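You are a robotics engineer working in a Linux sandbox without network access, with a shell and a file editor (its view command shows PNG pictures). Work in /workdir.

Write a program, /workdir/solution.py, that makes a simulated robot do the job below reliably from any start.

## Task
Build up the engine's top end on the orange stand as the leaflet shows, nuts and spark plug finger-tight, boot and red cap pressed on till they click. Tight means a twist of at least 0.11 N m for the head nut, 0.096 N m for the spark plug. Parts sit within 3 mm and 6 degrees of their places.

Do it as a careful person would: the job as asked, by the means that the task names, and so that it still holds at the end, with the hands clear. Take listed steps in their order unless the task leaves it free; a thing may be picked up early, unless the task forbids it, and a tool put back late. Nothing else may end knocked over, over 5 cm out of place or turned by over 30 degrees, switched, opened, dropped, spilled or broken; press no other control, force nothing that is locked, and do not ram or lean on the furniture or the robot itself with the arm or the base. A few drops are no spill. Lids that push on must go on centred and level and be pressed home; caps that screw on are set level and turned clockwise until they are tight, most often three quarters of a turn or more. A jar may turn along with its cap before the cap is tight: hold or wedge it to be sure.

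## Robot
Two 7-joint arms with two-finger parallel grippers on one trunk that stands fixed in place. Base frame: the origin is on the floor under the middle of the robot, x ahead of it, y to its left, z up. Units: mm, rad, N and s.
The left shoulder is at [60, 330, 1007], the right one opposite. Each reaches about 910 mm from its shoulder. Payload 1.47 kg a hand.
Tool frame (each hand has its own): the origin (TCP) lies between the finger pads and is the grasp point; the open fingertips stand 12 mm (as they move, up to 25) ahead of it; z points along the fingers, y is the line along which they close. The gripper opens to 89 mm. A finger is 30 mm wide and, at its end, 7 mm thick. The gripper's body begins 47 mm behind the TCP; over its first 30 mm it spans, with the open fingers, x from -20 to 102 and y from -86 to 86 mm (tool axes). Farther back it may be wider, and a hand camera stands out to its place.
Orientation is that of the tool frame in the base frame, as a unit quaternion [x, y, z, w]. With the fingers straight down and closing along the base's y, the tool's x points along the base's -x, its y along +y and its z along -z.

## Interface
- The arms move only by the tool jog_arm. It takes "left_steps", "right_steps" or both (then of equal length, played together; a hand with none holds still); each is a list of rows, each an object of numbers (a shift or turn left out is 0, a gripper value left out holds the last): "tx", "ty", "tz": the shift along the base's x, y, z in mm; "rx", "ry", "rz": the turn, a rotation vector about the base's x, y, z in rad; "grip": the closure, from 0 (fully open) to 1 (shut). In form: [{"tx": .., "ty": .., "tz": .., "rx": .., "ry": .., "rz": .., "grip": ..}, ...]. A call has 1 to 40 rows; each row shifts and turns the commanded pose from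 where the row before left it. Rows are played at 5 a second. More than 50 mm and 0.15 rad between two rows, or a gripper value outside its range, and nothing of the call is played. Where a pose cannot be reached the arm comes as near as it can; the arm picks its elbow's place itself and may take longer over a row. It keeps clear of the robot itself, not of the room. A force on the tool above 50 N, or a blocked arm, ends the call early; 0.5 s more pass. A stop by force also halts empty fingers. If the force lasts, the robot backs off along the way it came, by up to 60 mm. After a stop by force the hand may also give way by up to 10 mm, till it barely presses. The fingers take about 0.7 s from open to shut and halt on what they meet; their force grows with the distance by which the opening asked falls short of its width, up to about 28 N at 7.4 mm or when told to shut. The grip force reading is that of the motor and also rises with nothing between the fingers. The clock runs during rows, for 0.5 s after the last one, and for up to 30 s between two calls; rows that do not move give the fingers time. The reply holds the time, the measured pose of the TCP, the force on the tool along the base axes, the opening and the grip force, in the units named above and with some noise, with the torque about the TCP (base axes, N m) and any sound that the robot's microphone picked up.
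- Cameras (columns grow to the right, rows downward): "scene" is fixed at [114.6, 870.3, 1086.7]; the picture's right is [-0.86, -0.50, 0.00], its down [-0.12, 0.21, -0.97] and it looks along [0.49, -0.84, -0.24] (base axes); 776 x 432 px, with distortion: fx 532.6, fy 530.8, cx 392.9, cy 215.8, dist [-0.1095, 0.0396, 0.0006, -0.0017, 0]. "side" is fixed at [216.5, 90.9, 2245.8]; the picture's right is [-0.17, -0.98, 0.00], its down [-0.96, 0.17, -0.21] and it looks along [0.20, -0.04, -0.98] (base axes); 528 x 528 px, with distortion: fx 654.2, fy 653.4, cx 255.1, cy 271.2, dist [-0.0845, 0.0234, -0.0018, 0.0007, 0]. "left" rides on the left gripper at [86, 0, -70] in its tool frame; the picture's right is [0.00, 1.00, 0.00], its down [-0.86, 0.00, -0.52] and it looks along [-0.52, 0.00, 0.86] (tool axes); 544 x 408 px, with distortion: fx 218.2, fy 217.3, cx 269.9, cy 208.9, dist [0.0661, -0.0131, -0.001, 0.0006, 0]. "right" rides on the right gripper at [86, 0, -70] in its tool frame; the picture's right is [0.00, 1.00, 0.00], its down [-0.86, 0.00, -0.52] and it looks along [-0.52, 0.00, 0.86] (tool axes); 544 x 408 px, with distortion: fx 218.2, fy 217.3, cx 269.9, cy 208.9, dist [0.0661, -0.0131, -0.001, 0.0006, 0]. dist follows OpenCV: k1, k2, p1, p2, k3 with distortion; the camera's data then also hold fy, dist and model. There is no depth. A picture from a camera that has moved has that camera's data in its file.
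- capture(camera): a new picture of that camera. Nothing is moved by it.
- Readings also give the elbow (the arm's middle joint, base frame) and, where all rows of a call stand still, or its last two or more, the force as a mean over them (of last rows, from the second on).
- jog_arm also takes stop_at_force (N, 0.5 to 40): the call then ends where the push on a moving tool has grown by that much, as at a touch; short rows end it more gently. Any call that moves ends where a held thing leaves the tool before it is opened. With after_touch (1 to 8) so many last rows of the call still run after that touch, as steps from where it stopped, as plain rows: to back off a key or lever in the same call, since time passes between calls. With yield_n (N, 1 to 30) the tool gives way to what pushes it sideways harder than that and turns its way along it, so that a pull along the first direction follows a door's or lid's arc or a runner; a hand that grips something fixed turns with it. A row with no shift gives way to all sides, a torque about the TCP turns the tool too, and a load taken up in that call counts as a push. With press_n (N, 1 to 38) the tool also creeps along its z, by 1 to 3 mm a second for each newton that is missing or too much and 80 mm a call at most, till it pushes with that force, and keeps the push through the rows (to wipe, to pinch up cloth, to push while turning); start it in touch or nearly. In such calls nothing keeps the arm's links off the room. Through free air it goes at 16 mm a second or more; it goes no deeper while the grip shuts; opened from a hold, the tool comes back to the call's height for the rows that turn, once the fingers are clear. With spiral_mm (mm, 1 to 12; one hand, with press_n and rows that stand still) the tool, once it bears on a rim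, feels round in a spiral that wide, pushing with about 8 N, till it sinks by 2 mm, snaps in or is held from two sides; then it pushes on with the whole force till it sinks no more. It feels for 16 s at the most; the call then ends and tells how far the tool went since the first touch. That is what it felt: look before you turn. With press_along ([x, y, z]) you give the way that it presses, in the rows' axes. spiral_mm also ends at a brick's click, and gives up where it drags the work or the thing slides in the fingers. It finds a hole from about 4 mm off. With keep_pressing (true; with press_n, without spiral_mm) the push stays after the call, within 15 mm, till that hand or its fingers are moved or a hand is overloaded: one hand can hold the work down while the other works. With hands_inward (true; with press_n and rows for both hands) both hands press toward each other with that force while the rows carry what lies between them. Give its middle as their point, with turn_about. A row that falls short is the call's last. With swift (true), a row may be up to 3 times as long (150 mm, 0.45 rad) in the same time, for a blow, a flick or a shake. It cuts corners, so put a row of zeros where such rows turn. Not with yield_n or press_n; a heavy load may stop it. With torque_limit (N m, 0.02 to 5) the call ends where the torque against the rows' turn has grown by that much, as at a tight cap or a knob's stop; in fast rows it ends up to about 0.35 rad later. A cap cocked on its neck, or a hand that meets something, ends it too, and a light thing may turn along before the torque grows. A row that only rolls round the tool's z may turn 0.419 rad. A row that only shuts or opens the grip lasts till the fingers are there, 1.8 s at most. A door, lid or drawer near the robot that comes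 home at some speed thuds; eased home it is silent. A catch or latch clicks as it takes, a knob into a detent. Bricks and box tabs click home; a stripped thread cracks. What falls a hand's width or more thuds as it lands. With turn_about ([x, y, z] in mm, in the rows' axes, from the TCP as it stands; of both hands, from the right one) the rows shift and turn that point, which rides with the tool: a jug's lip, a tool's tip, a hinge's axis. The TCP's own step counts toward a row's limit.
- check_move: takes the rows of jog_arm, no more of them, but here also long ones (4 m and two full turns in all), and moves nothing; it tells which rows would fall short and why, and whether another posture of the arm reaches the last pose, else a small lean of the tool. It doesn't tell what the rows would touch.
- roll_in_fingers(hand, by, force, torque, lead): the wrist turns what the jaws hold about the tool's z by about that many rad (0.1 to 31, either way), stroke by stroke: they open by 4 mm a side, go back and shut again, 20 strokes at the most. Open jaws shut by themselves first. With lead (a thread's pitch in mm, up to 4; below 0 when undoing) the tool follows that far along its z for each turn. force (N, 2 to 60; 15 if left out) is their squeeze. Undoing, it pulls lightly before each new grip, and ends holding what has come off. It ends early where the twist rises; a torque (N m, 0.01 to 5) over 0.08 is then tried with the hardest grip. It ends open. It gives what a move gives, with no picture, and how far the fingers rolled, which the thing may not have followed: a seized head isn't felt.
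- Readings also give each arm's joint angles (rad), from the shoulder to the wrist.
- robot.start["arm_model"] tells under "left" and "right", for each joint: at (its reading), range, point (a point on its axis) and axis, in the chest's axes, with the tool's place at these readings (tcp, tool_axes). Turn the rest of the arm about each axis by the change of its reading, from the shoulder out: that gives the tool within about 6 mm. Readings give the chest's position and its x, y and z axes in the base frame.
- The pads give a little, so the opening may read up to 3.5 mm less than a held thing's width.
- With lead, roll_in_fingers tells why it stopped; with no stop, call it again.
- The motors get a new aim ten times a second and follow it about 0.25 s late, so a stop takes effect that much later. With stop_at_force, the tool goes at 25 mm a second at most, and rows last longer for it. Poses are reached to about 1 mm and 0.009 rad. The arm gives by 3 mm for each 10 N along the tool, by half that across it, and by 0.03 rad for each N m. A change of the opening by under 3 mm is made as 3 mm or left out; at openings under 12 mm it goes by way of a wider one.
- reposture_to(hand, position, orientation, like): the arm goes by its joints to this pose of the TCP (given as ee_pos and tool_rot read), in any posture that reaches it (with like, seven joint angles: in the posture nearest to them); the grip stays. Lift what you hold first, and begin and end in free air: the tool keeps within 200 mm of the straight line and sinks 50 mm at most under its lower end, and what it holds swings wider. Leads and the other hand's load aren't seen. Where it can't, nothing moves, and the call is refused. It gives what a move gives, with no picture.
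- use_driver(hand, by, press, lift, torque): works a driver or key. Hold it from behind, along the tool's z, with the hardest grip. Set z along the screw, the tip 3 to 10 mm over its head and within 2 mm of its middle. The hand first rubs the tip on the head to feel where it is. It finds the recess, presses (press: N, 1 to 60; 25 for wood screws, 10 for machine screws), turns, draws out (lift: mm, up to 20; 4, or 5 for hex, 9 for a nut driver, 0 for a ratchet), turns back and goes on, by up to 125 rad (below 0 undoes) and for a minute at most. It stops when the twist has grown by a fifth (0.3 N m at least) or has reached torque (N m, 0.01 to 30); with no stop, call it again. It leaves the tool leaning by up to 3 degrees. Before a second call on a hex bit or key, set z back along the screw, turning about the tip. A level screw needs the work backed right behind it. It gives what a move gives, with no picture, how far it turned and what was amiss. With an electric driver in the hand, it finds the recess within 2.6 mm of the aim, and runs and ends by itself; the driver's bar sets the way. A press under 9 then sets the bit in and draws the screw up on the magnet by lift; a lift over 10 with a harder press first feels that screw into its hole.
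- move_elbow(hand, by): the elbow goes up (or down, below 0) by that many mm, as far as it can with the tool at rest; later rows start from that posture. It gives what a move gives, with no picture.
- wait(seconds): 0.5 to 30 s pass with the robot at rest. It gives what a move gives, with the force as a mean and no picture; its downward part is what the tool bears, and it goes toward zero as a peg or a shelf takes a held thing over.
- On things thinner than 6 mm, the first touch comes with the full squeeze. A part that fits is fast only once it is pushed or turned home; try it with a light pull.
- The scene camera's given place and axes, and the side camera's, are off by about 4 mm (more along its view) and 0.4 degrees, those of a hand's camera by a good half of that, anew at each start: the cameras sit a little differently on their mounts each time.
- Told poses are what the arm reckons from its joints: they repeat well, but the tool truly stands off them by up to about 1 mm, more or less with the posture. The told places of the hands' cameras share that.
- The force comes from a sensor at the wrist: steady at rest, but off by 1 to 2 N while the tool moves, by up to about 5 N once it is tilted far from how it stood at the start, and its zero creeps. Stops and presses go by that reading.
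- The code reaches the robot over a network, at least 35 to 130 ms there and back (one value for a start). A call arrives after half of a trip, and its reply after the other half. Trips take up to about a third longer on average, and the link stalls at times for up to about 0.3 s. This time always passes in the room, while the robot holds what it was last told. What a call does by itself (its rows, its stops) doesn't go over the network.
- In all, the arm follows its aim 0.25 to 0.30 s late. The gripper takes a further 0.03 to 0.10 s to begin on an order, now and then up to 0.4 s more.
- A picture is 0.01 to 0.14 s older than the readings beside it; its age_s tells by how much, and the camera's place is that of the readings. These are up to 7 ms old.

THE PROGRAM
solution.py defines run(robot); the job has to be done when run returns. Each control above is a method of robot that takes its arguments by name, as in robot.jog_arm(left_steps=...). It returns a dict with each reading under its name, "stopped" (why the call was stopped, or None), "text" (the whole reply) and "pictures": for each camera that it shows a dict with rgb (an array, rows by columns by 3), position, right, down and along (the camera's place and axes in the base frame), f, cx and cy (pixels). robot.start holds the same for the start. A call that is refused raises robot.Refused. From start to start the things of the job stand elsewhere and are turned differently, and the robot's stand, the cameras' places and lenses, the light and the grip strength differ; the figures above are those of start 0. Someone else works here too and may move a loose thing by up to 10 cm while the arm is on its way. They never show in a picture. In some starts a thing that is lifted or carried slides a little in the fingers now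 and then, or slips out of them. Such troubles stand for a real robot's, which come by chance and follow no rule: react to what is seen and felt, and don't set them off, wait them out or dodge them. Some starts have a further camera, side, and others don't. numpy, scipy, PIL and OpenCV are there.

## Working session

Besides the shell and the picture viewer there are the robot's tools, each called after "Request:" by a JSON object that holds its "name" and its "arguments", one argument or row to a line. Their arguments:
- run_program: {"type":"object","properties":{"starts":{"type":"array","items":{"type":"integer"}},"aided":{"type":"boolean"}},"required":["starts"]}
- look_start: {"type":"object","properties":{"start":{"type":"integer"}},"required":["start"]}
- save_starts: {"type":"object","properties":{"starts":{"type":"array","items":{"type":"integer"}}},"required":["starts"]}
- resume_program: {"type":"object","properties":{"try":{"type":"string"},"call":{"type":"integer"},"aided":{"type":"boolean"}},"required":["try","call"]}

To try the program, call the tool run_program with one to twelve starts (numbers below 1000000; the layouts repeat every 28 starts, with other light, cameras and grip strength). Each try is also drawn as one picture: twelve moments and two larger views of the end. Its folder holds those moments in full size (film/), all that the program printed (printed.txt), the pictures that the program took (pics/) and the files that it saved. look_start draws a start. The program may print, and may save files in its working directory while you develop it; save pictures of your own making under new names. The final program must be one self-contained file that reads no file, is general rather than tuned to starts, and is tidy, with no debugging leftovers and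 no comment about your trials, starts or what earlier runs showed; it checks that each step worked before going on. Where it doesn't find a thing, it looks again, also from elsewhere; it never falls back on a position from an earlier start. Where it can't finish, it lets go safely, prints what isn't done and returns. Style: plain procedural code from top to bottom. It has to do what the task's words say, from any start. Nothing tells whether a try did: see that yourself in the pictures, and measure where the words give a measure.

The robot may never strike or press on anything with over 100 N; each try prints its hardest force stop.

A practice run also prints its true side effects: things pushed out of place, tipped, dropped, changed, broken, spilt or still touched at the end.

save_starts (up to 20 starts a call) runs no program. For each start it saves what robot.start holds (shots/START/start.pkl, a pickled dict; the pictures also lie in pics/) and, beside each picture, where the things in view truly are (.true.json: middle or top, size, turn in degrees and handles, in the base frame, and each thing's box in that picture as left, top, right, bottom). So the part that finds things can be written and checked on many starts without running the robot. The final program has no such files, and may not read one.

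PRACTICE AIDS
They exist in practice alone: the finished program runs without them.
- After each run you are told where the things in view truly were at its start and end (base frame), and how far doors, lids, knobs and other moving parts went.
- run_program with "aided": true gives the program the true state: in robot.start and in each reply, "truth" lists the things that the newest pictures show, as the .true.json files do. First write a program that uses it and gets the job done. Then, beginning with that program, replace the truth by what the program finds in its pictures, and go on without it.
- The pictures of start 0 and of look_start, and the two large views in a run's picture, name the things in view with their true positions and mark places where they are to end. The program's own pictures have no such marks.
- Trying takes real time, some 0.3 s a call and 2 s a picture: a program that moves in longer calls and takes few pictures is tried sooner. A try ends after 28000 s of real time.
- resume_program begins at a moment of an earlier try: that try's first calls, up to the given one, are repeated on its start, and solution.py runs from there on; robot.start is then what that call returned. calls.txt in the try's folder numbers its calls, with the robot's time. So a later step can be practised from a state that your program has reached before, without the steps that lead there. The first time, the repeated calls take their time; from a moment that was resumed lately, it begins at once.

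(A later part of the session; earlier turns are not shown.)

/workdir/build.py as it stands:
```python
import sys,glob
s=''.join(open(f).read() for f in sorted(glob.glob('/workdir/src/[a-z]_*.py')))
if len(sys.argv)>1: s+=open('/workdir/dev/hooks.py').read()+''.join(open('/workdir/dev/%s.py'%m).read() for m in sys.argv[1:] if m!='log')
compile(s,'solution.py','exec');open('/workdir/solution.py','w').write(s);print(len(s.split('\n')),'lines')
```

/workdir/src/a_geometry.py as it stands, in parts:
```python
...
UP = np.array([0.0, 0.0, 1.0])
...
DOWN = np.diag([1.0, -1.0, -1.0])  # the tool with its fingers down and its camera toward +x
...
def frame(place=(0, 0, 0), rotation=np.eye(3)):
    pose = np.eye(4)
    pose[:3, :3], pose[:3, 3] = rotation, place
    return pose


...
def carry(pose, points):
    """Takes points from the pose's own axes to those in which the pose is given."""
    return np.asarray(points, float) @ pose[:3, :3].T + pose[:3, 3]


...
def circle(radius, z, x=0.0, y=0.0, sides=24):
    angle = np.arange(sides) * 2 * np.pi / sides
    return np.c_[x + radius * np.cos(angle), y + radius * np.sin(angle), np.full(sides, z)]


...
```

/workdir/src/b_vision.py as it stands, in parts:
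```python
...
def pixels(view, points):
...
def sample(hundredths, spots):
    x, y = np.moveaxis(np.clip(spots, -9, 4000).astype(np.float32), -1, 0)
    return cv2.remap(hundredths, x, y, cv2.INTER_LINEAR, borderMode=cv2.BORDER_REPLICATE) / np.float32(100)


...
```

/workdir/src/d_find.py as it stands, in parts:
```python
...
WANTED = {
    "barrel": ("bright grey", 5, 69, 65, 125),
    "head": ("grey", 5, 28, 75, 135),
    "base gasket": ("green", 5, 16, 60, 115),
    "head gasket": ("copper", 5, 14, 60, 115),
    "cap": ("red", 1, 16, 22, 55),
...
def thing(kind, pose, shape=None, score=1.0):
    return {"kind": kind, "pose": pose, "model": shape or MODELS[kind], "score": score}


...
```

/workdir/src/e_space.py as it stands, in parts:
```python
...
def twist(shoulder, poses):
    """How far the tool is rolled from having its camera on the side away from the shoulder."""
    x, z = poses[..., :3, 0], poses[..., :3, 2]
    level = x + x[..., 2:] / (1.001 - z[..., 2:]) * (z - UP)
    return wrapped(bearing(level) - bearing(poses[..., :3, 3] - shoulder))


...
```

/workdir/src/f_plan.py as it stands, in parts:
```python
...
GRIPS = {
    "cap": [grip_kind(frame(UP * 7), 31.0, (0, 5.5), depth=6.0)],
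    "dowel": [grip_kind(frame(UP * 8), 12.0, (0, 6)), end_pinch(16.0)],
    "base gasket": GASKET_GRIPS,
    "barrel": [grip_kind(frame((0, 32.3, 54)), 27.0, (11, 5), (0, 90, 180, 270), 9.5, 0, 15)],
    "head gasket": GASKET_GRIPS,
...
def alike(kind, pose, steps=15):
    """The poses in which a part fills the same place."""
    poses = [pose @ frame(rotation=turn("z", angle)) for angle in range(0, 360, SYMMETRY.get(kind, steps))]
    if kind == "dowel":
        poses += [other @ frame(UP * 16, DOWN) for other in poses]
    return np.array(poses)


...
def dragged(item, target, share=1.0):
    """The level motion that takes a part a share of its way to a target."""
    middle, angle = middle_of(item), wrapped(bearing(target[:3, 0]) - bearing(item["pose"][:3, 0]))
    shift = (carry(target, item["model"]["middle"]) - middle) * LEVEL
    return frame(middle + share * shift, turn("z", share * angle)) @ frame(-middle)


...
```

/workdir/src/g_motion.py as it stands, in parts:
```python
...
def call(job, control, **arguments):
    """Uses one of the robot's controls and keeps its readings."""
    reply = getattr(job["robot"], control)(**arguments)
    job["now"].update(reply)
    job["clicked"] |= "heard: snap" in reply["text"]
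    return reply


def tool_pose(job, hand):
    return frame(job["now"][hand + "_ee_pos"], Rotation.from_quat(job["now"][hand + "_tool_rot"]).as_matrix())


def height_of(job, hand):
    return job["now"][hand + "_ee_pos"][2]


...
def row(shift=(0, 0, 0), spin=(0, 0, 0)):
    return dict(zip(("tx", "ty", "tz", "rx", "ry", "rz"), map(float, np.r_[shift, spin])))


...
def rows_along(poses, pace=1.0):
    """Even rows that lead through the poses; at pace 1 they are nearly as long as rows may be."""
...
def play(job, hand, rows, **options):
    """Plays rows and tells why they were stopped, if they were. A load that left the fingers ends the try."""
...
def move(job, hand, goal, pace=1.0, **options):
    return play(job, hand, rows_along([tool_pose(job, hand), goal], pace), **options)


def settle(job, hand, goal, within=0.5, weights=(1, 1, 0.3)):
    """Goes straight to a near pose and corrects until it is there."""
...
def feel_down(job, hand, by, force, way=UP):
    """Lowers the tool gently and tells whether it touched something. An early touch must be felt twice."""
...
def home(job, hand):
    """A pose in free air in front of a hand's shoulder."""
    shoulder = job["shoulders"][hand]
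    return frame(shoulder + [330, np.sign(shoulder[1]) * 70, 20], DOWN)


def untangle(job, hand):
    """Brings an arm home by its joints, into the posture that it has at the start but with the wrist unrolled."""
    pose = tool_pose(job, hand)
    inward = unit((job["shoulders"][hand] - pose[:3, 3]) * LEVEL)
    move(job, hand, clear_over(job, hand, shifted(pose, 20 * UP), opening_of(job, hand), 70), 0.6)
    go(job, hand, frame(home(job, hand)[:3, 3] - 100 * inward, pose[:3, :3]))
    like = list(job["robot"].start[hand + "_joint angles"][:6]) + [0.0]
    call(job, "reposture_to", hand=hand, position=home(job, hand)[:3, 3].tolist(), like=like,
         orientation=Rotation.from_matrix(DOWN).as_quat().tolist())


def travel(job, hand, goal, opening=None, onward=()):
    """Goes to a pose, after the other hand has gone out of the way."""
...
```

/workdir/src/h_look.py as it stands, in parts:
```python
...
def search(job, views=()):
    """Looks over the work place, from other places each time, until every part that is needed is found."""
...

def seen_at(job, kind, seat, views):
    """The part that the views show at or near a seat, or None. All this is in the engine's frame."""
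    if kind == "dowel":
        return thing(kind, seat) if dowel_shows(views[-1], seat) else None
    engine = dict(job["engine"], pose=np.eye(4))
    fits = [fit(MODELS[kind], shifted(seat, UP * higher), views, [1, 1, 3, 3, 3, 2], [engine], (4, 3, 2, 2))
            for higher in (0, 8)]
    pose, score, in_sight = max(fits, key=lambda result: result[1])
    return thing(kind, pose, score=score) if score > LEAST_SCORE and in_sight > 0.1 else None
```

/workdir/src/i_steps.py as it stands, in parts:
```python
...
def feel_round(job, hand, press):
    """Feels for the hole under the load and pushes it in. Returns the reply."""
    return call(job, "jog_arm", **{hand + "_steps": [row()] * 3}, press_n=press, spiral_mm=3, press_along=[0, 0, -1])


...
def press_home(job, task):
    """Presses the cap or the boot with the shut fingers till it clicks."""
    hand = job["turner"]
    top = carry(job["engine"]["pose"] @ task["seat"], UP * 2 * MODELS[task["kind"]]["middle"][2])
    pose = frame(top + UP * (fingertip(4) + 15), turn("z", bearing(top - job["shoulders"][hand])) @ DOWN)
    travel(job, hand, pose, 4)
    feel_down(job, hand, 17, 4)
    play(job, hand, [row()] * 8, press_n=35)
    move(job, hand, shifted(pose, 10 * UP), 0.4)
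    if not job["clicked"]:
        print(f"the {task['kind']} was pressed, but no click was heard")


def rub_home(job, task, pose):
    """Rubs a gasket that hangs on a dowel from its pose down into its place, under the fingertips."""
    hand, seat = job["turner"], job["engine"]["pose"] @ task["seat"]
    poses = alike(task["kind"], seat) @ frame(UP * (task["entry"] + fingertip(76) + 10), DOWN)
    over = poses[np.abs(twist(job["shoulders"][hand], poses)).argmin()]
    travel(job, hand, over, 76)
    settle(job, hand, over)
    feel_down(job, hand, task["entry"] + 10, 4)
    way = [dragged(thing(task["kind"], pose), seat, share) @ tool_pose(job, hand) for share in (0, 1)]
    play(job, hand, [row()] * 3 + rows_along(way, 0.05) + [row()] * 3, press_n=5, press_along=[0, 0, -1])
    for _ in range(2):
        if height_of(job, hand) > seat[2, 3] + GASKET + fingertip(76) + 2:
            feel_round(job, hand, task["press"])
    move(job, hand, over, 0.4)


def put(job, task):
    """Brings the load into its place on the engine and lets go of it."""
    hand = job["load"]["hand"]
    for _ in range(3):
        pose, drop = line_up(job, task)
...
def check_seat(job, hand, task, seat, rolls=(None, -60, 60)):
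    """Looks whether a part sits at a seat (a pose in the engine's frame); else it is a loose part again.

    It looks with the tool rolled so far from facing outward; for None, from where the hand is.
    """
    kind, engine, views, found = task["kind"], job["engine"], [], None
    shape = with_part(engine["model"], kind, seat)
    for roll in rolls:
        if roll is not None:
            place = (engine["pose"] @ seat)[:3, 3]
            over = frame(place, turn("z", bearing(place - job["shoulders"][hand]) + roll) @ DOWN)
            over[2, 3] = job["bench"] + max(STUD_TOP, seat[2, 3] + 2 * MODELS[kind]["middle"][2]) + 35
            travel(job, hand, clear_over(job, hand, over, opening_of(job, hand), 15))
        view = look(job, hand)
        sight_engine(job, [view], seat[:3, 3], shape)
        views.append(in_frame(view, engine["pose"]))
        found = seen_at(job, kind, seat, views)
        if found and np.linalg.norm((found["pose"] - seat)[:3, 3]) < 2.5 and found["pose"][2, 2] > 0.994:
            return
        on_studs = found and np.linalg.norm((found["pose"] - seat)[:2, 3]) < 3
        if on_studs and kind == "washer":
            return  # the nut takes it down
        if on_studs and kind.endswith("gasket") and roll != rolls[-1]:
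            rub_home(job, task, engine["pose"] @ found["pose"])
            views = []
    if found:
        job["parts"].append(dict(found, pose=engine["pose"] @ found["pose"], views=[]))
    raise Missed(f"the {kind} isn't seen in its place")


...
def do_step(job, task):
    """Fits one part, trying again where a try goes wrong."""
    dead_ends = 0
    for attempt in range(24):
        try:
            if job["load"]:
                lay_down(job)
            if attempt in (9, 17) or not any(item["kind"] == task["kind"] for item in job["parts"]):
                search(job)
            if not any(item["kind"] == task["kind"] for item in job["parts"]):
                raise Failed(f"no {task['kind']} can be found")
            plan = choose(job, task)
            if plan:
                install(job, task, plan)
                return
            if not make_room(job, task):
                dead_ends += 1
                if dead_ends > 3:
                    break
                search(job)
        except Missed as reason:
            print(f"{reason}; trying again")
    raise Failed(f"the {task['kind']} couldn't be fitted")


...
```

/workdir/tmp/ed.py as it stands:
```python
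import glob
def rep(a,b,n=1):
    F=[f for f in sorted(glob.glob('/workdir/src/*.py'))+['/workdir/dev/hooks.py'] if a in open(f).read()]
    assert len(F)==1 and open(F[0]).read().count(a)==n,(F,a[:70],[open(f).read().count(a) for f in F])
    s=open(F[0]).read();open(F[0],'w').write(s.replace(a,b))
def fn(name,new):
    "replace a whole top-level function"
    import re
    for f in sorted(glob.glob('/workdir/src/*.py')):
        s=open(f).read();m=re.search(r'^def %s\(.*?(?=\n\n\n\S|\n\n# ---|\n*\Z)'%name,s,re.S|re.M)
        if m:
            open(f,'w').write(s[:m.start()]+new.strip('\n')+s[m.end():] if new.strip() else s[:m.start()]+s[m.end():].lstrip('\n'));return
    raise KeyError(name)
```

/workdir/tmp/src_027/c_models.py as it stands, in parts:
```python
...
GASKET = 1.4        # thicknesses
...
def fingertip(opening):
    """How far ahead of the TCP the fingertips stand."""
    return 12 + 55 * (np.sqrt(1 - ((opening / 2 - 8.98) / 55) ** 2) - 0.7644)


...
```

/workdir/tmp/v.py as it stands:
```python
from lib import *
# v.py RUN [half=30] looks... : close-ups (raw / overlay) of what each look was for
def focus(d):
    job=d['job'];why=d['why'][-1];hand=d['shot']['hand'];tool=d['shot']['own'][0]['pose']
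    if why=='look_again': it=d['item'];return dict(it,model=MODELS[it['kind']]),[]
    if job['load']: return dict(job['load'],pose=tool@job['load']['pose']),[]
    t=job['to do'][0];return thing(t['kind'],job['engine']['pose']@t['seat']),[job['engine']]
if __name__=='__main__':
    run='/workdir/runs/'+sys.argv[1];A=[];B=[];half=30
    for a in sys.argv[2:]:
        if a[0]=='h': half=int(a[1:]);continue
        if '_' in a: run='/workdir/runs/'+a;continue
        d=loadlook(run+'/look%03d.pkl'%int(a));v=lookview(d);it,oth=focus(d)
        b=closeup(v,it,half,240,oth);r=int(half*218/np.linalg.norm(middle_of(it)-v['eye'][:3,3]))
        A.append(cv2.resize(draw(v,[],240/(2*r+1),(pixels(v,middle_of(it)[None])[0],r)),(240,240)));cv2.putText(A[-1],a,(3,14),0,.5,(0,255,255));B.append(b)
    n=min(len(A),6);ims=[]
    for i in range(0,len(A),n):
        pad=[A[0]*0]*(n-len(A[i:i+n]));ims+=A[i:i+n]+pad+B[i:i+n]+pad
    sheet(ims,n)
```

View /workdir/tmp/a.png

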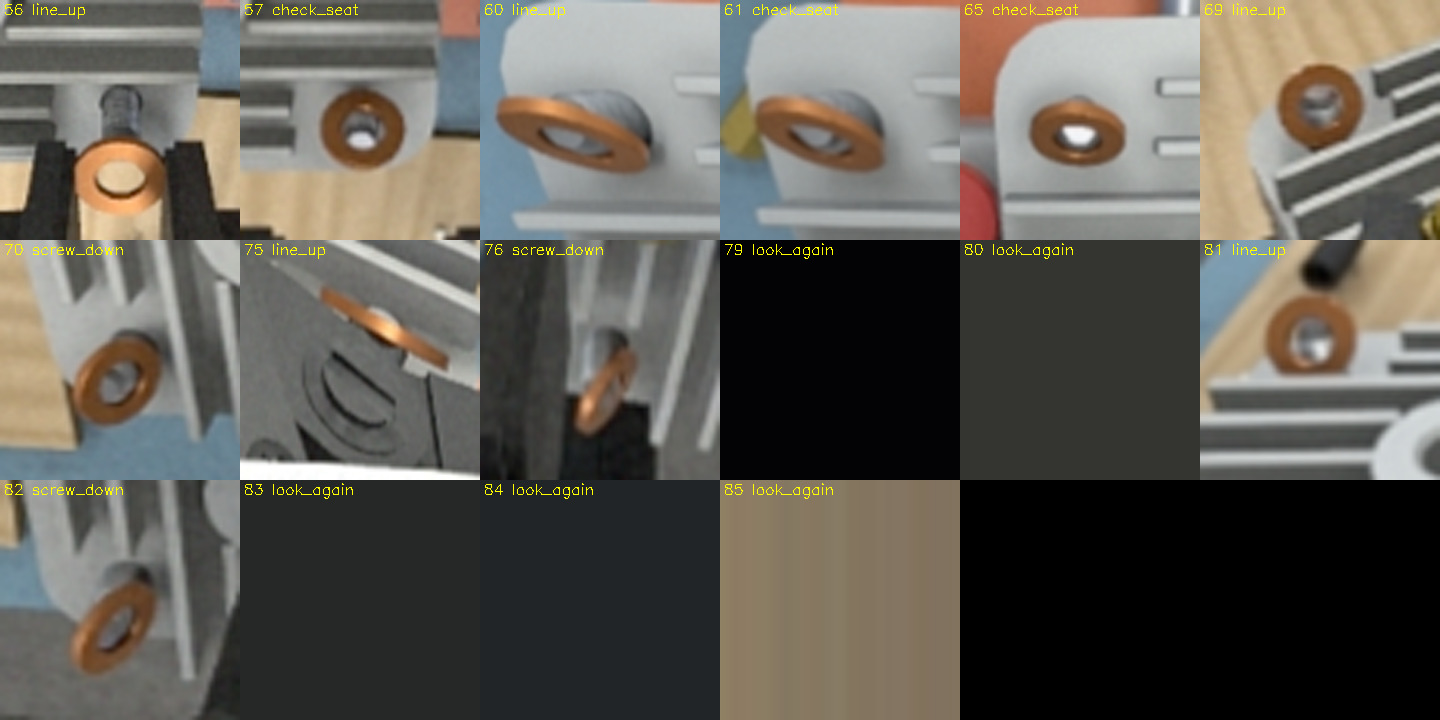

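View /workdir/tmp/b.png

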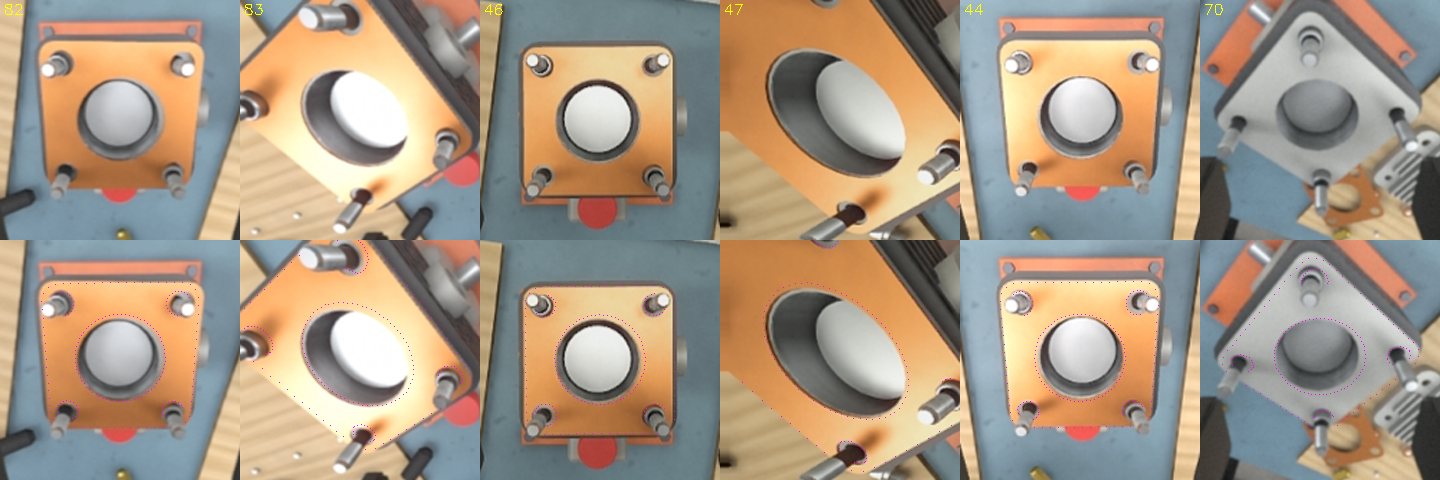

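```bash
cd /workdir/tmp; sed -n '/STEP 18 boot/,$p' ../runs/033_start127/log.txt | cut -c1-330 | tail -22; tail -22 ../runs/033_start127/calls.txt; cat ../src/e_space.py
```

```text
  .1128 l j9 [427.4 313.2 800.5] ln0 tw91 F [-0.3, -0.4, 0.6] Mz -0.01 op 33.9 J [0.8 0.7 1. ] 
   look 95 ['look_again']
  again boot 0.96 [427.3 309.7 758.8] az88.6 tilt90.0 d [ 0.3 -0.1  0. ] 
  plan boot left c0.0 [427.4 313.7 777.3] op34 w20
  .1130 l j6 [427.3 313.3 777.3] ln0 tw91 F [0.0, 0.4, 0.2] Mz -0.01 op 33.9 J [0.8 0.7 1. ] 
  .1131 l j1 [427.3 313.1 777.2] ln0 tw91 F [0.4, -0.5, 0.3] Mz -0.01 op 13.7 J [0.8 0.7 1. ] 
  .1133 l j4 [427.8 313.2 823.4] ln0 tw91 F [0.6, -0.2, -0.2] Mz -0.01 op 13.7 J [0.7 0.8 1. ] 
  SHORT left hand would fall short: row 7 (row 7: the arm would meet the robot's body; short by 36.0 mm and 0.122 rad; another posture of the arm reaches the last pose) [558.1  30.2 950.2] az-26.1 tilt90.0
  SHORT left hand would fall short: row 7 (row 7: the arm would meet the robot's body; short by 41.0 mm and 0.122 rad; another posture of the arm reaches the last pose) [558.1  30.2 950.2] az-26.1 tilt90.0
  SHORT left hand would fall short: row 3, 4, 5, 7 (row 3: the arm would meet the robot's body; short by 34.0 mm and 0.367 rad; another posture of the arm reaches the last pose) [558.1  30.2 950.2] az-26.1 tilt90.0
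  UNTANGLE
   .1134 l j1 [427.1 313.1 846.8] ln0 tw91 F [0.1, -0.2, 0.5] Mz -0.01 op 13.7 J [0.7 0.9 1.1] 
   .1137 l j9 [ 490.   396.2 1027.6] ln0 tw80 F [-0.3, 0.1, 0.3] Mz -0.01 op 13.7 J [0.4 1.3 1.1] 
## stopped: it found no way there; nothing moved
## not done: boot
 LAY_DOWN
  .1139 l j10 [427.7 313.  802.1] ln0 tw91 F [-0.4, -0.1, 0.2] Mz -0.01 op 13.7 J [0.7 0.7 1.1] 
  .1140 l j1 [427.3 313.6 797.3] ln0 tw91 F [0.1, 0.0, 0.1] Mz -0.01 op 13.7 J [0.7 0.7 1.1] 
  .1142 l j6 [427.4 313.4 777.4] ln0 tw91 F [0.2, -0.3, 0.4] Mz -0.01 op 13.7 J [0.8 0.6 1. ] stopped in row 6 (left hand): FORCE
  .1144 l j6 [427.4 313.1 817. ] ln0 tw91 F [0.2, -0.1, 0.6] Mz -0.02 op 26.9 J [0.7 0.8 1.1] 
 .1148 l j16 [ 390.4  400.4 1026.3] ln0 tw-12 F [-0.3, -0.1, 0.5] Mz -0.01 op 26.9 J [ 0.3  1.3 -0.5] 
 .1150 r j5 [ 390.3 -399.5 1027.1] ln0 tw12 F [-0.6, 0.2, -0.1] Mz -0.04 op 21.4 J [ 0.1  1.3 -0.3] 
626 1128.3 s capture
627 1130.3 s jog_arm
628 1131.3 s jog_arm
629 1132.7 s jog_arm
630 1132.9 s check_move
631 1133.0 s check_move
632 1133.0 s check_move
633 1133.1 s check_move
634 1133.2 s check_move
635 1133.2 s check_move
636 1134.1 s jog_arm
637 1134.2 s check_move
638 1136.6 s jog_arm
639 1136.8 s check_move
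640 1139.4 s jog_arm
641 1140.2 s jog_arm
642 1142.3 s jog_arm
643 1144.4 s jog_arm
644 1144.5 s check_move
645 1148.3 s jog_arm
646 1148.4 s check_move
647 1150.0 s jog_arm

# ---------------------------------------------------------------- free space and reach

MARGINS = {"bare": 0, "tight": 1, "easy": 3, "wide": 7}  # by how much things are widened in the height maps
CLEARANCE = 1.2  # under the fingertips


def surface(solids, spacing):
    """Points all over these solids, their corners and edges first."""
    corners, edges, faces = [body["corners"] for body in solids], [], []
    for triangle in np.vstack([points[ConvexHull(points).simplices] for points in corners]):
        count = int(np.ptp(triangle, axis=0).max() / spacing) + 1
        weights = np.array([(i, j, count - i - j) for i in range(count + 1) for j in range(count + 1 - i)]) / count
        edges.append(weights[weights.min(1) == 0] @ triangle)
        faces.append(weights[weights.min(1) > 0] @ triangle)
    points = np.vstack(corners + edges + faces)
    return points[np.unique(np.floor(points / spacing), axis=0, return_index=True)[1]].astype(np.float32)


@functools.lru_cache(None)
def hand_points(opening, closed, spacing=9):
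    """Points on the fingertips, and on the rest of the hand, in the tool's frame."""
    solids = finger_solids(opening, closed)
    return surface(solids[:2] + solids[3:5], 3), surface(solids[2::3] + HAND_SOLIDS, spacing)


def everything(world, but=None):
    things = world["boards"] + world["clutter"] + world["parts"] + [world["engine"]]
    return [item for item in things if item and item is not but]


def free_space(world, things):
    """Height maps of these things on the bench, 1 mm a cell."""
    low = world["low"]
    heights = np.full((world["high"] - low).astype(int), world["bench"], np.float32)
    for item in things:
        for body in item["model"]["solids"]:
            corners = carry(item["pose"], body["corners"])
            mask = np.zeros(heights.shape, np.uint8)
            hull = cv2.convexHull(np.rint(corners[:, :2] - low)[:, ::-1].astype(np.int32))
            y, x, width, height = cv2.boundingRect(cv2.fillConvexPoly(mask, hull, 1))
            cells = np.argwhere(mask[x:x + height, y:y + width]) + [x, y]
            planes = body["planes"] @ np.linalg.inv(item["pose"])
            planes = planes[planes[:, 2] > 0.15]
            tops = -(((cells + low) @ planes[:, :2].T + planes[:, 3]) / planes[:, 2])
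            heights[tuple(cells.T)] = np.maximum(heights[tuple(cells.T)], tops.min(1, initial=corners[:, 2].max()))
    space = {name: cv2.dilate(heights, cv2.getStructuringElement(cv2.MORPH_ELLIPSE, (2 * by + 1, 2 * by + 1)))
             for name, by in MARGINS.items()}
    return dict(space, low=low)


def gaps(space, margin, poses, points):
    """For each pose, the least height of the points over a height map."""
    heights, result = space[margin], []
    for start in range(0, len(poses), 50):
        some = poses[start:start + 50].astype(np.float32)
        x, y, z = np.moveaxis(some[:, :3, :3] @ points.T + some[:, :3, 3:], 1, 0)
        rows = np.clip(x + float(0.5 - space["low"][0]), 0, heights.shape[0] - 1).astype(np.int32)
        columns = np.clip(y + float(0.5 - space["low"][1]), 0, heights.shape[1] - 1).astype(np.int32)
        result.append((z - heights.ravel()[rows * heights.shape[1] + columns]).min(1))
    return np.concatenate(result)


def headroom(space, poses, opening, closed, slack=0):
    """How far the hand could sink from each pose: at most, and with room to spare round the fingers."""
    tips, rest = hand_points(opening, closed, 5 if slack else 9)
    body = gaps(space, "easy" if slack else "wide", poses, rest) - 3
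    return [np.minimum(gaps(space, margin, poses, tips) - CLEARANCE, body) for margin in ("tight", "easy")]


def spare_reach(shoulder, poses):
    """How much farther the arm could stretch at these poses of its tool."""
    arm = poses[..., :3, 3] - 247 * poses[..., :3, 2] - shoulder
    along = (arm * poses[..., :3, 2]).sum(-1)
    across = np.sqrt(np.maximum((arm * arm).sum(-1) - along ** 2, 0))
    return 649 - np.hypot(across - 76, along)


def twist(shoulder, poses):
    """How far the tool is rolled from having its camera on the side away from the shoulder."""
    x, z = poses[..., :3, 0], poses[..., :3, 2]
    level = x + x[..., 2:] / (1.001 - z[..., 2:]) * (z - UP)
    return wrapped(bearing(level) - bearing(poses[..., :3, 3] - shoulder))


def strain(shoulder, poses, rise, slack):
    """A cost for how awkward these poses, and the same ones raised, are for the arm; infinite if it can't."""
    raised = poses.copy()
    raised[..., 2, 3] += rise
    spare = np.minimum(spare_reach(shoulder, poses), spare_reach(shoulder, raised))
    rolled = np.abs(twist(shoulder, poses))
    aside = np.linalg.norm(np.cross(poses[..., :3, 2], unit((poses[..., :3, 3] - shoulder) * LEVEL)) * UP, axis=-1)
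    cost = np.maximum(25 - spare, 0) / 25 + np.maximum(rolled - 110, 0) / 30 + np.maximum(300 - 649 + spare, 0) / 50
    return np.where((spare > 6 - 3 * slack) & (rolled < 158 + 3 * slack), cost + aside ** 2, np.inf)


def swing(pose):
    """The rotation vector by which the tool leans from straight down."""
    return unit(np.cross(-UP, pose[:3, 2])) * np.arccos(np.clip(-pose[2, 2], -1, 1))


def route(space, shoulder, start, goal, points, pull):
    """Poses from over the start to over the goal that keep the points clear of the bench's things.

    The way bends toward the shoulder by pull, and the tool never rolls through the wrist's dead side.
    """
    ends = np.array([start, goal])
    swings, twists = np.array([swing(start), swing(goal)]), twist(shoulder, ends)
    turning = np.degrees(np.linalg.norm(swings[1] - swings[0])) + abs(twists[1] - twists[0])
    share = np.linspace(0, 1, int(max(np.linalg.norm(goal[:3, 3] - start[:3, 3]) / 12, turning / 2.5, pull / 5)) + 2)
    weights = np.c_[1 - share, share]
    places = weights @ ends[:, :3, 3]
    places += pull * np.sin(np.pi * share)[:, None] * unit((shoulder - places) * LEVEL)
    rolls = turn("z", (weights @ twists + bearing(places - shoulder))[:, None])
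    poses = np.array([frame(place, Rotation.from_rotvec(lean).as_matrix() @ roll @ DOWN)
                      for place, lean, roll in zip(places, weights @ swings, rolls)])
    length = np.linalg.norm((goal - start)[:2, 3]) + 2 * turning + pull
    for _ in range(2):
        clear = poses[:, 2, 3] - gaps(space, "wide", poses, points) + min(4 + length / 5, 25)
        poses[:, 2, 3] = np.maximum(poses[:, 2, 3], maximum_filter1d(clear, 9))
        inward = unit((shoulder - poses[:, :3, 3]) * LEVEL)
        poses[:, :3, 3] += inward * np.maximum(4 - spare_reach(shoulder, poses), 0)[:, None]
    return poses
```

```bash
cd /workdir/tmp; W=230 ./lg 033_start135 "STEP 9 " "STEP 13 " ; W=230 ./lg 033_start135 "STEP 17 " | grep -v stroke; cat ../runs/033_start135/printed.txt
```

```text
 STEP 9 washer t 460.0 real 932
 plan washer None
 plan washer None
#66 again washer 0.90 [655. -81.5 757.6] az2.1 tilt0.0 d [0.2 -0.5 -0.1]
#67 again washer 0.77 [654.8 -81.4 757.6] az4.7 tilt0.0 d [-0.2 0.1 0.]
#68 load 0.47/0.62/0.26 d [-0. -0.2 -1.5] a1.1 [696.6 134.7 917.8]
 lower to 913.3 drop 14.8
 .486 l j2 [697.8 144.2 928.4] ln1 tw-75 F [0.3, -0.4, 0.2] Mz 0.01 op 16.5 stops so far: 1, the hardest at 50 N
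 lowered True
#69 seen washer ['0.83/0.71', '0.71/0.90'] [-1. -0.7 0.7] az0.0 tilt1.3
## fitted: washer
 STEP 10 washer t 487.7 real 975
#70 again washer 0.96 [655.2 -141.2 757.6] az-0.9 tilt0.0 d [0.1 -0.3 -0.1]
#71 again washer 0.92 [655.5 -141. 757.6] az-0.4 tilt0.0 d [0.3 0.2 -0.]
#72 load 0.62/0.67/0.63 d [-0.2 -0.1 -0.3] a0.3 [633.9 135.7 914.9]
 lower to 917.3 drop 13.8
 .508 l j2 [634.5 129.9 930.7] ln15 tw-57 F [0.1, -0.3, 0.2] Mz -0.01 op 16.7 stops so far: 1, the hardest at 50 N
 lowered True
#73 seen washer ['0.84/0.81', '0.60/0.89'] [-0.7 -0.1 -0.4] az-0.1 tilt1.0
## fitted: washer
 STEP 11 washer t 510.4 real 1009
#74 again washer 0.93 [655.5 -260.5 757.7] az1.8 tilt0.0 d [0.1 0.4 -0.2]
 plan washer None
 plan washer None
## the washer can't be taken as it lies; trying again
 plan washer None
#75 again washer 0.90 [656. -200.1 757.7] az0.3 tilt0.0 d [0.8 0.8 0.]
 plan washer None
 plan washer None
## the washer can't be taken as it lies; trying again
 plan washer None
 plan washer None
 MAKE_ROOM
 SET_ASIDE
 LAY_DOWN
 .542 r j6 [620.2 -111.6 774.1] ln0 tw-6 F [0.2, 0.2, 0.9] Mz 0.01 op 16.5 stops so far: 1, the hardest at 50 N | @6: FORCE
 plan washer None
#78 again washer 0.87 [621.6 -111.6 749.6] az-6.3 tilt0.0 d [1.6 0.4 -0.]
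#79 again washer 0.81 [621.6 -111.8 749.7] az-1.8 tilt0.0 d [-0. -0.1 0.]
 .560 l j7 [609.9 -107.8 773.7] ln0 tw21 F [0.0, -0.4, 0.8] Mz 0.03 op 30.8 stops so far: 1, the hardest at 50 N | @7: FORCE
#80 load 0.71/0.77/0.77 d [-0.1 -0. 0.1] a0.6 [694.7 70. 915.9]
 lower to 917.7 drop 12.6
 .570 l j2 [683.5 73. 929.6] ln1 tw6 F [0.7, 0.0, 0.1] Mz 0.02 op 16.7 stops so far: 1, the hardest at 50 N
 lowered True
#81 seen washer ['0.89/0.83', '0.45/0.90'] [-0.1 -0.8 0.4] az-0.0 tilt0.7
## fitted: washer
 STEP 12 washer t 572.2 real 1100
#82 again washer 0.93 [654.7 -201.6 757.7] az2.3 tilt0.0 d [-1.3 -1.5 0.]
#83 again washer 0.89 [654.6 -201.8 757.6] az2.8 tilt0.0 d [-0. -0.2 -0.]
#84 load 0.79/0.81/0.79 d [-0.3 -0.1 -0.2] a0.0 [631.4 71.5 915.2]
 lower to 914.7 drop 13.4
 .596 r j2 [631. 62.7 928.7] ln0 tw54 F [0.1, -0.2, 0.4] Mz 0.01 op 16.7 stops so far: 1, the hardest at 50 N
 lowered True
#85 seen washer ['0.92/0.68', '0.47/0.88'] [0.6 0.1 0.2] az-0.0 tilt0.5
## fitted: washer
 STEP 13 nut t 600.0 real 1138
 STEP 17 plug t 1101.6 real 2520
#109 again plug 0.59 [556.8 196.4 753.5] az-81.3 tilt67.8 d [0.5 3.5 0.4]
#110 again plug 0.63 [557.1 196.9 756.6] az-83.3 tilt90.0 d [0.3 0.5 3.2]
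 .1114 l j6 [559.4 181. 781.] ln0 tw-67 F [0.1, 0.0, 0.4] Mz 0.02 op 25.3 stops so far: 1, the hardest at 50 N | @6: FORCE
## the fingers met something beside the plug; trying again
#111 again plug 0.65 [557.4 197. 756.6] az-83.6 tilt90.0 d [0.3 0.1 -0.]
#112 again plug 0.71 [557.4 195.8 758.6] az-83.2 tilt86.8 d [0. -1.2 1.9]
 .1125 l j6 [559.7 179.9 780.9] ln0 tw-66 F [0.4, -0.3, 0.2] Mz 0.02 op 25.5 stops so far: 1, the hardest at 50 N | @6: FORCE
## the fingers met something beside the plug; trying again
#113 again plug 0.71 [557.5 196.2 758.6] az-83.8 tilt86.9 d [0.1 0.4 0.]
#114 again plug 0.64 [557. 196.9 757.5] az-83.4 tilt87.7 d [-0.5 0.7 -1.1]
#115 load 0.35/0.31/0.22 d [-0. 0. -0.] a0.1 [664.6 102.4 941.3]
 lower to 946.0 drop 0.0
 .1147 l j4 [643.3 108.7 946.7] ln88 tw4 F [-1.6, 1.3, -0.4] Mz -0.09 op 10.3 stops so far: 1, the hardest at 50 N | @4: FORCE
 lowered True
 SCREW_DOWN
 .1223 l j13 [664.7 102.5 934.1] ln0 tw81 F [0.6, 0.2, -0.1] Mz 0.03 op 16.1 stops so far: 1, the hardest at 50 N | @4: the torque grew by the amount asked
## fitted: plug
 STEP 18 boot t 1228.8 real 2959
 plan boot None
 MAKE_ROOM
 SET_ASIDE
 LAY_DOWN
 .1248 l j6 [571.4 432.3 777.] ln0 tw109 F [0.5, -0.1, 0.1] Mz 0.03 op 13.6 stops so far: 1, the hardest at 50 N | @6: FORCE
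#119 again boot 0.97 [569.5 436.1 758.4] az-59.7 tilt90.0 d [-0.5 1.1 -0.]
#120 again boot 0.91 [569.6 436.3 758.4] az-60.0 tilt90.0 d [0. 0.2 0.]
#121 load 0.65/0.67/0.03 d [-0.3 0. -0.2] a0.5 [664.5 102.1 983.6]
 engine 0.50 0.04 [664.1 102.3 739.6] az-91.7 tilt0.0 raw [664. 102.7 739.6] az-92.0 tilt0.0
 lower to 950.2
 .1271 l j9 [648.6 107.1 951.3] ln89 tw4 F [0.5, 0.2, 0.2] Mz -0.08 op 19.6 stops so far: 1, the hardest at 50 N
 .1286 l j3 [648.4 107.1 949.3] ln92 tw6 F [1.3, -0.6, 0.9] Mz -0.06 op 19.6 went [-0.1, -0.1, -1.8] | heard: snap | stops so far: 1, the hardest at 50 N | @3: SANK
 lowered True
#122 seen boot ['0.93/0.92', '0.48/1.00'] [0.4 -0.9 -0.3] az-0.1 tilt0.7
## fitted: boot
the dowel slipped out of the fingers; trying again
the dowel slipped out of the fingers; trying again
the washer can't be taken as it lies; trying again
the washer can't be taken as it lies; trying again
the fingers met something beside the plug; trying again
the fingers met something beside the plug; trying again
```

```bash
cd /workdir/tmp; grep -n -m1 -B22 -A14 "hardest at 50" ../runs/033_start135/log.txt | cut -c1-260; python v.py 033_start135 h45 109 110 111 112 113 114 115
```

```text
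76-  .119 l j1 [565.9 447.6 773.9] ln0 tw-12 F [-0.2, 0.0, 0.2] Mz 0.01 op 30.8 J [-0.1  0.6 -0.1] 
77-  .120 l j4 [566.  447.1 819.7] ln0 tw-12 F [0.0, -0.1, -0.2] Mz 0.01 op 30.8 J [-0.1  0.7 -0.2] 
78-  .124 l j14 [591.2 104.2 848.6] ln0 tw21 F [0.0, -0.1, 0.1] Mz 0.01 op 30.8 J [-0.2  0.9  0.5] 
79-  look 16 ['line_up']
80-  load 0.42/0.59/0.64 d [-0.1  0.   0.3] a14.2 [591.1 104.1 829.8] 
81-  engine 0.75 0.40 [663.4 102.5 739.6] az-91.4 tilt0.0 raw [663.4 102.6 740. ] az-91.4 tilt0.1
82-  .126 l j6 [585.9 104.8 848. ] ln14 tw22 F [0.0, -0.1, 0.1] Mz 0.01 op 30.8 J [-0.3  0.6  0.6] 
83-  look 17 ['line_up']
84-  load 0.70/0.70/0.70 d [ 0.  -0.1  0.1] a0.3 [590.2 104.7 829.6] 
85-  engine 0.70 0.60 [663.4 102.7 739.6] az-91.4 tilt0.0 raw [663.6 102.8 739.7] az-91.4 tilt0.1
86-  .127 l j1 [585.8 104.4 845.7] ln14 tw22 F [0.0, 0.0, -0.1] Mz 0.01 op 30.8 J [-0.3  0.6  0.7] 
87-  lower to 829.1
88-   .128 l j4 [585.7 103.9 841.4] ln14 tw22 F [-0.6, 0.0, 0.0] Mz 0.01 op 30.8 J [-0.4  0.6  0.7] stopped in row 3 (left hand): FORCE
89-   .130 l j3 [586.6 104.5 841.5] ln14 tw22 F [0.0, -0.1, -0.4] Mz 0.02 op 30.8 J [-0.4  0.6  0.7] stopped in row 3 (left hand): FORCE
90-   .139 l j3 [584.9 104.4 830.5] ln16 tw22 F [-0.2, 0.2, 1.5] Mz 0.02 op 30.8 J [-0.4  0.5  0.7] the left tool went since the first touch: [-0.6, 0.2, 0.8] | stopped in row 3 (left hand): it sank and bears again, or is held from two sides
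91-   .146 l j3 [584.5 104.6 830.6] ln17 tw21 F [0.4, 0.0, 1.7] Mz 0.01 op 30.8 J [-0.4  0.5  0.7] the left tool went since the first touch: [-0.5, 0.2, 0.6] | stopped in row 3 (left hand): it sank and bears again, or is held from two sides
92-  lowered True
93-  .149 l j7 [584.7 104.5 877.4] ln17 tw21 F [0.1, -0.3, -0.2] Mz 0.02 op 38.1 J [-0.3  0.6  0.6] 
94-  PRESS_HOME
95-   .151 l j8 [591.2 104.3 858.1] ln0 tw0 F [0.2, -0.7, 0.2] Mz 0.01 op 4.0 J [-0.2  0.9  0.1] 
96-   .152 l j5 [590.5 103.7 855.3] ln0 tw0 F [-3.4, -0.9, 0.7] Mz 0.1 op 4.0 J [-0.2  0.9  0.1] stopped in row 3 (left hand): FORCE
97-   .153 l j4 [590.6 103.9 855.2] ln0 tw0 F [-0.9, 0.0, -0.4] Mz 0.0 op 4.0 J [-0.2  0.9  0.1] stopped in row 2 (left hand): FORCE
98:   .154 l j8 [590.4 102.8 846.6] ln1 tw1 F [-0.1, -0.2, 0.0] Mz 0.01 op 4.0 J [-0.2  0.9  0.2] heard: snap | stops so far: 1, the hardest at 50 N | stopped in row 4 (left hand): the force on the tool passed its limit at 50 N (the readings are from after the
99-   .156 l j2 [590.  103.2 866.6] ln1 tw-0 F [-0.1, -0.3, 0.0] Mz 0.0 op 4.0 J [-0.2  1.   0.1] stops so far: 1, the hardest at 50 N
100-  look 18 ['check_seat']
101-  engine 0.71 0.57 [663.5 103.  739.6] az-91.3 tilt0.0 raw [663.6 103.  740. ] az-91.3 tilt0.0
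102-  seen cap ['0.93/0.77', '0.53/0.75'] [-0.  -0.1  0.4] az0.1 tilt1.2 
103-## fitted: cap
104- STEP 1 dowel t 155.5 real 310
105-  plan dowel left c1.7 [622.6 316.7 774.8] op26 w12
106-  .159 l j10 [622.6 317.1 834.8] ln1 tw-28 F [-0.2, -0.3, 0.0] Mz 0.01 op 26.0 J [-0.2  0.9 -0.4] stops so far: 1, the hardest at 50 N
107-   look 19 ['look_again']
108-  again dowel 0.61 [622.3 316.8 756.7] az4.0 tilt0.0 d [-0.4  0.  -0.3] 
109-  plan dowel left c1.8 [622.3 316.8 774.7] op26 w12
110-  .160 l j1 [622.6 317.1 835.1] ln0 tw-25 F [0.1, -0.2, 0.1] Mz 0.01 op 26.0 J [-0.1  0.9 -0.3] stops so far: 1, the hardest at 50 N
111-  .162 l j10 [622.5 317.3 798.9] ln0 tw-25 F [0.0, -0.2, 0.1] Mz 0.01 op 26.0 J [-0.2  0.8 -0.3] stops so far: 1, the hardest at 50 N
112-   look 20 ['look_again']
```

View /workdir/tmp/a.png

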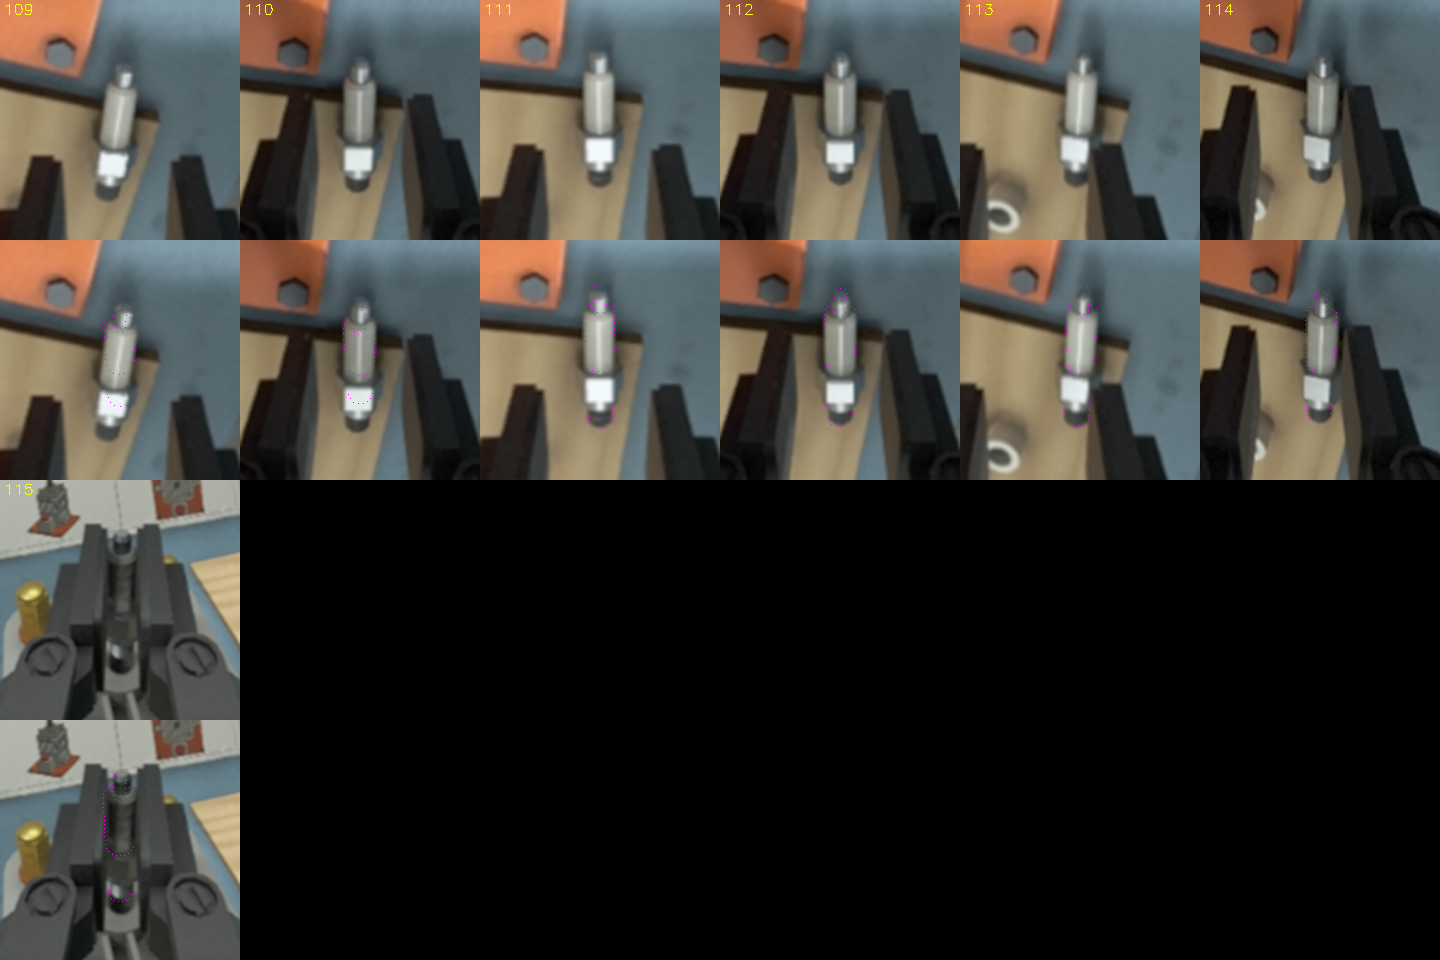

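```bash
cd /workdir/tmp; cat > e25.py <<'E'
from ed import *
rep('''def seen_at(job, kind, seat, views):''','''def gasket_shows(view, kind, seat):
    """Whether some of a gasket's colour shows round the bore; glare may take much of it."""
    ring = carry(seat, circle(33, GASKET))[None]
    return sample(view["shades"][WANTED[kind][0]], pixels(view, ring)).mean() > 0.05


def seen_at(job, kind, seat, views):''')
rep('''    engine = dict(job["engine"], pose=np.eye(4))
    fits =''','''    if kind.endswith("gasket") and not any(gasket_shows(view, kind, seat) for view in views):
        return None
    engine = dict(job["engine"], pose=np.eye(4))
    fits =''')
fn('rub_home','''
def rub_home(job, task, pose):
    """Rubs a gasket or a washer that hangs on a dowel or a stud from its pose down into its place."""
    hand, seat = job["turner"], job["engine"]["pose"] @ task["seat"]
    if task["kind"] == "washer":  # the fingers straddle the stud, clear of the fins
        opening, poses = 12, alike("head", seat @ frame((5.5 * np.sign(task["seat"][0, 3]), 0, 0)))
    else:
        opening, poses = 76, alike(task["kind"], seat)
    poses = poses @ frame(UP * (task["entry"] + fingertip(opening) + 10), DOWN)
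    over = poses[np.abs(twist(job["shoulders"][hand], poses)).argmin()]
    travel(job, hand, over, opening)
    settle(job, hand, over)
    feel_down(job, hand, task["entry"] + 8, 4)
    way = [dragged(thing(task["kind"], pose), seat, share) @ tool_pose(job, hand) for share in (0, 1)]
    play(job, hand, [row()] * 3 + rows_along(way, 0.05) + [row()] * 3, press_n=5, press_along=[0, 0, -1])
    for _ in range(2):
        if task["press"] and height_of(job, hand) > seat[2, 3] + GASKET + fingertip(opening) + 2:
            feel_round(job, hand, task["press"])
    move(job, hand, over, 0.4)
''')
rep('''        if on_studs and kind == "washer":
            return  # the nut takes it down
        if on_studs and kind.endswith("gasket") and roll != rolls[-1]:''','''        if on_studs and GRIPS[kind][0]["thin"] and roll != rolls[-1]:''')
rep('''    call(job, "reposture_to", hand=hand, position=home(job, hand)[:3, 3].tolist(), like=like,
         orientation=Rotation.from_matrix(DOWN).as_quat().tolist())''','''    with contextlib.suppress(job["robot"].Refused):
        call(job, "reposture_to", hand=hand, position=home(job, hand)[:3, 3].tolist(), like=like,
             orientation=Rotation.from_matrix(DOWN).as_quat().tolist())''')
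rep('''                search(job)
        except Missed as reason:''','''                search(job)
        except (Missed, job["robot"].Refused) as reason:''')
rep('''    play(job, hand, [row()] * 8, press_n=35)
''','''    play(job, hand, [row(-UP)] * 26, stop_at_force=33)
''')
E
python e25.py; grep -h "seen washer" ../runs/0[23]*/log.txt | sed 's/.*\] \[\(.*\)\] az.*tilt/\1 /' | awk '{d=sqrt($1*$1+$2*$2+$3*$3); if(d>1.8||$4>4) print d,$0}' | sort -n | tail -30;  grep -h "seen washer" ../runs/0[23]*/log.txt | wc -l
python mkres.py 033_start127 look057 'check_seat(job, "left", task, task["seat"])' 033_start127 step18 'do_step(job, task)' 033_start135 look017 'put(job, task); press_home(job, task); check_seat(job, job["turner"], task, task["seat"])' 033_start133 look070 'check_seat(job, "left", task, task["seat"], (0, -60, 60))'; cd ..; python build.py resume
```

```text
1.81108 -0.2 -0.  -1.8 0.7 
1.90263 -0.8  0.3  1.7 0.5 T[608.  80. 894.] y48 t0
1.92614 0.9 0.1 1.7 0.4 T[616. 111. 894.] y-95 t0
1.94165  0.7 -0.2 -1.8 0.3 T[695. 104. 894.] y95 t0
1.96723 -0.7  0.7  1.7 0.3 
2.04939  0.8 -1.   1.6 0.7 T[676.  79. 894.] y-94 t0
2.05183 0.9 0.4 1.8 0.9 
2.27376  0.9 -0.6  2.  0.5 
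8.6093 -0.4 -0.   8.6 0.3 
8.62902 -0.7  0.1  8.6 0.8 
124
033_start127 call ['273', '393.0', 's', 'jog_arm'] 393.0
033_start127 call ['620', '1121.3', 's', 'jog_arm'] 1121.3
033_start135 call ['68', '126.2', 's', 'jog_arm'] 126.2
033_start133 call ['369', '637.5', 's', 'jog_arm'] 637.5
2299 lines
```

Request:
{"name": "resume_program", "arguments": {
  "try": "033_start127",
  "call": 273
}}

```text
start 127: the program ran to its end; ended at 415 s after 19 calls; force stops 0; side effects: none; picture: runs/034_start127/film.png
truly, at the start (base frame, mm): crankcase middle [559.0, 22.0, 823.0], turned -86.0 degrees; base gasket middle [566.0, 351.0, 756.0], turned -12.0 degrees; cylinder barrel middle [620.0, 180.0, 779.0], turned -97.0 degrees; hollow dowel middle [431.0, 450.0, 748.0], turned 117.0 degrees; hollow dowel middle [533.0, 151.0, 757.0], turned -170.0 degrees; hollow dowel middle [381.0, 388.0, 748.0], turned -74.0 degrees; hollow dowel middle [633.0, 437.0, 757.0], turned -179.0 degrees; head gasket middle [661.0, -334.0, 755.0], turned 174.0 degrees; cylinder head middle [620.0, -184.0, 762.0], turned 54.0 degrees; copper washer middle [505.0, -132.0, 758.0], turned -90.0 degrees; copper washer middle [505.0, -192.0, 758.0], turned -90.0 degrees; copper washer middle [505.0, -252.0, 758.0], turned -90.0 degrees; copper washer middle [505.0, -312.0, 758.0], turned -90.0 degrees; head nut middle [440.0, 35.0, 746.0], turned -46.0 degrees; head nut middle [443.0, -326.0, 755.0], turned -102.0 degrees; head nut middle [380.0, -404.0, 746.0], turned -63.0 degrees
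truly, at the end (base frame, mm): crankcase middle [559.0, 22.0, 823.0], turned -86.0 degrees; base gasket middle [575.0, 23.0, 817.0], turned 4.0 degrees; cylinder barrel middle [576.0, 17.0, 847.0], turned -86.0 degrees; hollow dowel middle [605.0, 57.0, 877.0], turned 131.0 degrees; hollow dowel middle [545.0, -11.0, 877.0], turned -144.0 degrees; hollow dowel middle [605.0, 57.0, 816.0], turned -144.0 degrees; hollow dowel middle [545.0, -11.0, 816.0], turned -148.0 degrees; head gasket middle [575.0, 23.0, 878.0], turned -176.0 degrees; cylinder head middle [575.0, 22.0, 892.0], turned 94.0 degrees; copper washer middle [604.0, 57.0, 894.0], turned -162.0 degrees; copper washer middle [536.0, 51.0, 901.0], turned -86.0 degrees; copper washer middle [505.0, -252.0, 758.0], turned -90.0 degrees; copper washer middle [505.0, -312.0, 758.0], turned -90.0 degrees; head nut middle [440.0, 35.0, 746.0], turned -46.0 degrees; head nut middle [443.0, -326.0, 755.0], turned -102.0 degrees; head nut middle [380.0, -404.0, 746.0], turned -63.0 degrees
ended: the washer isn't seen in its place
```

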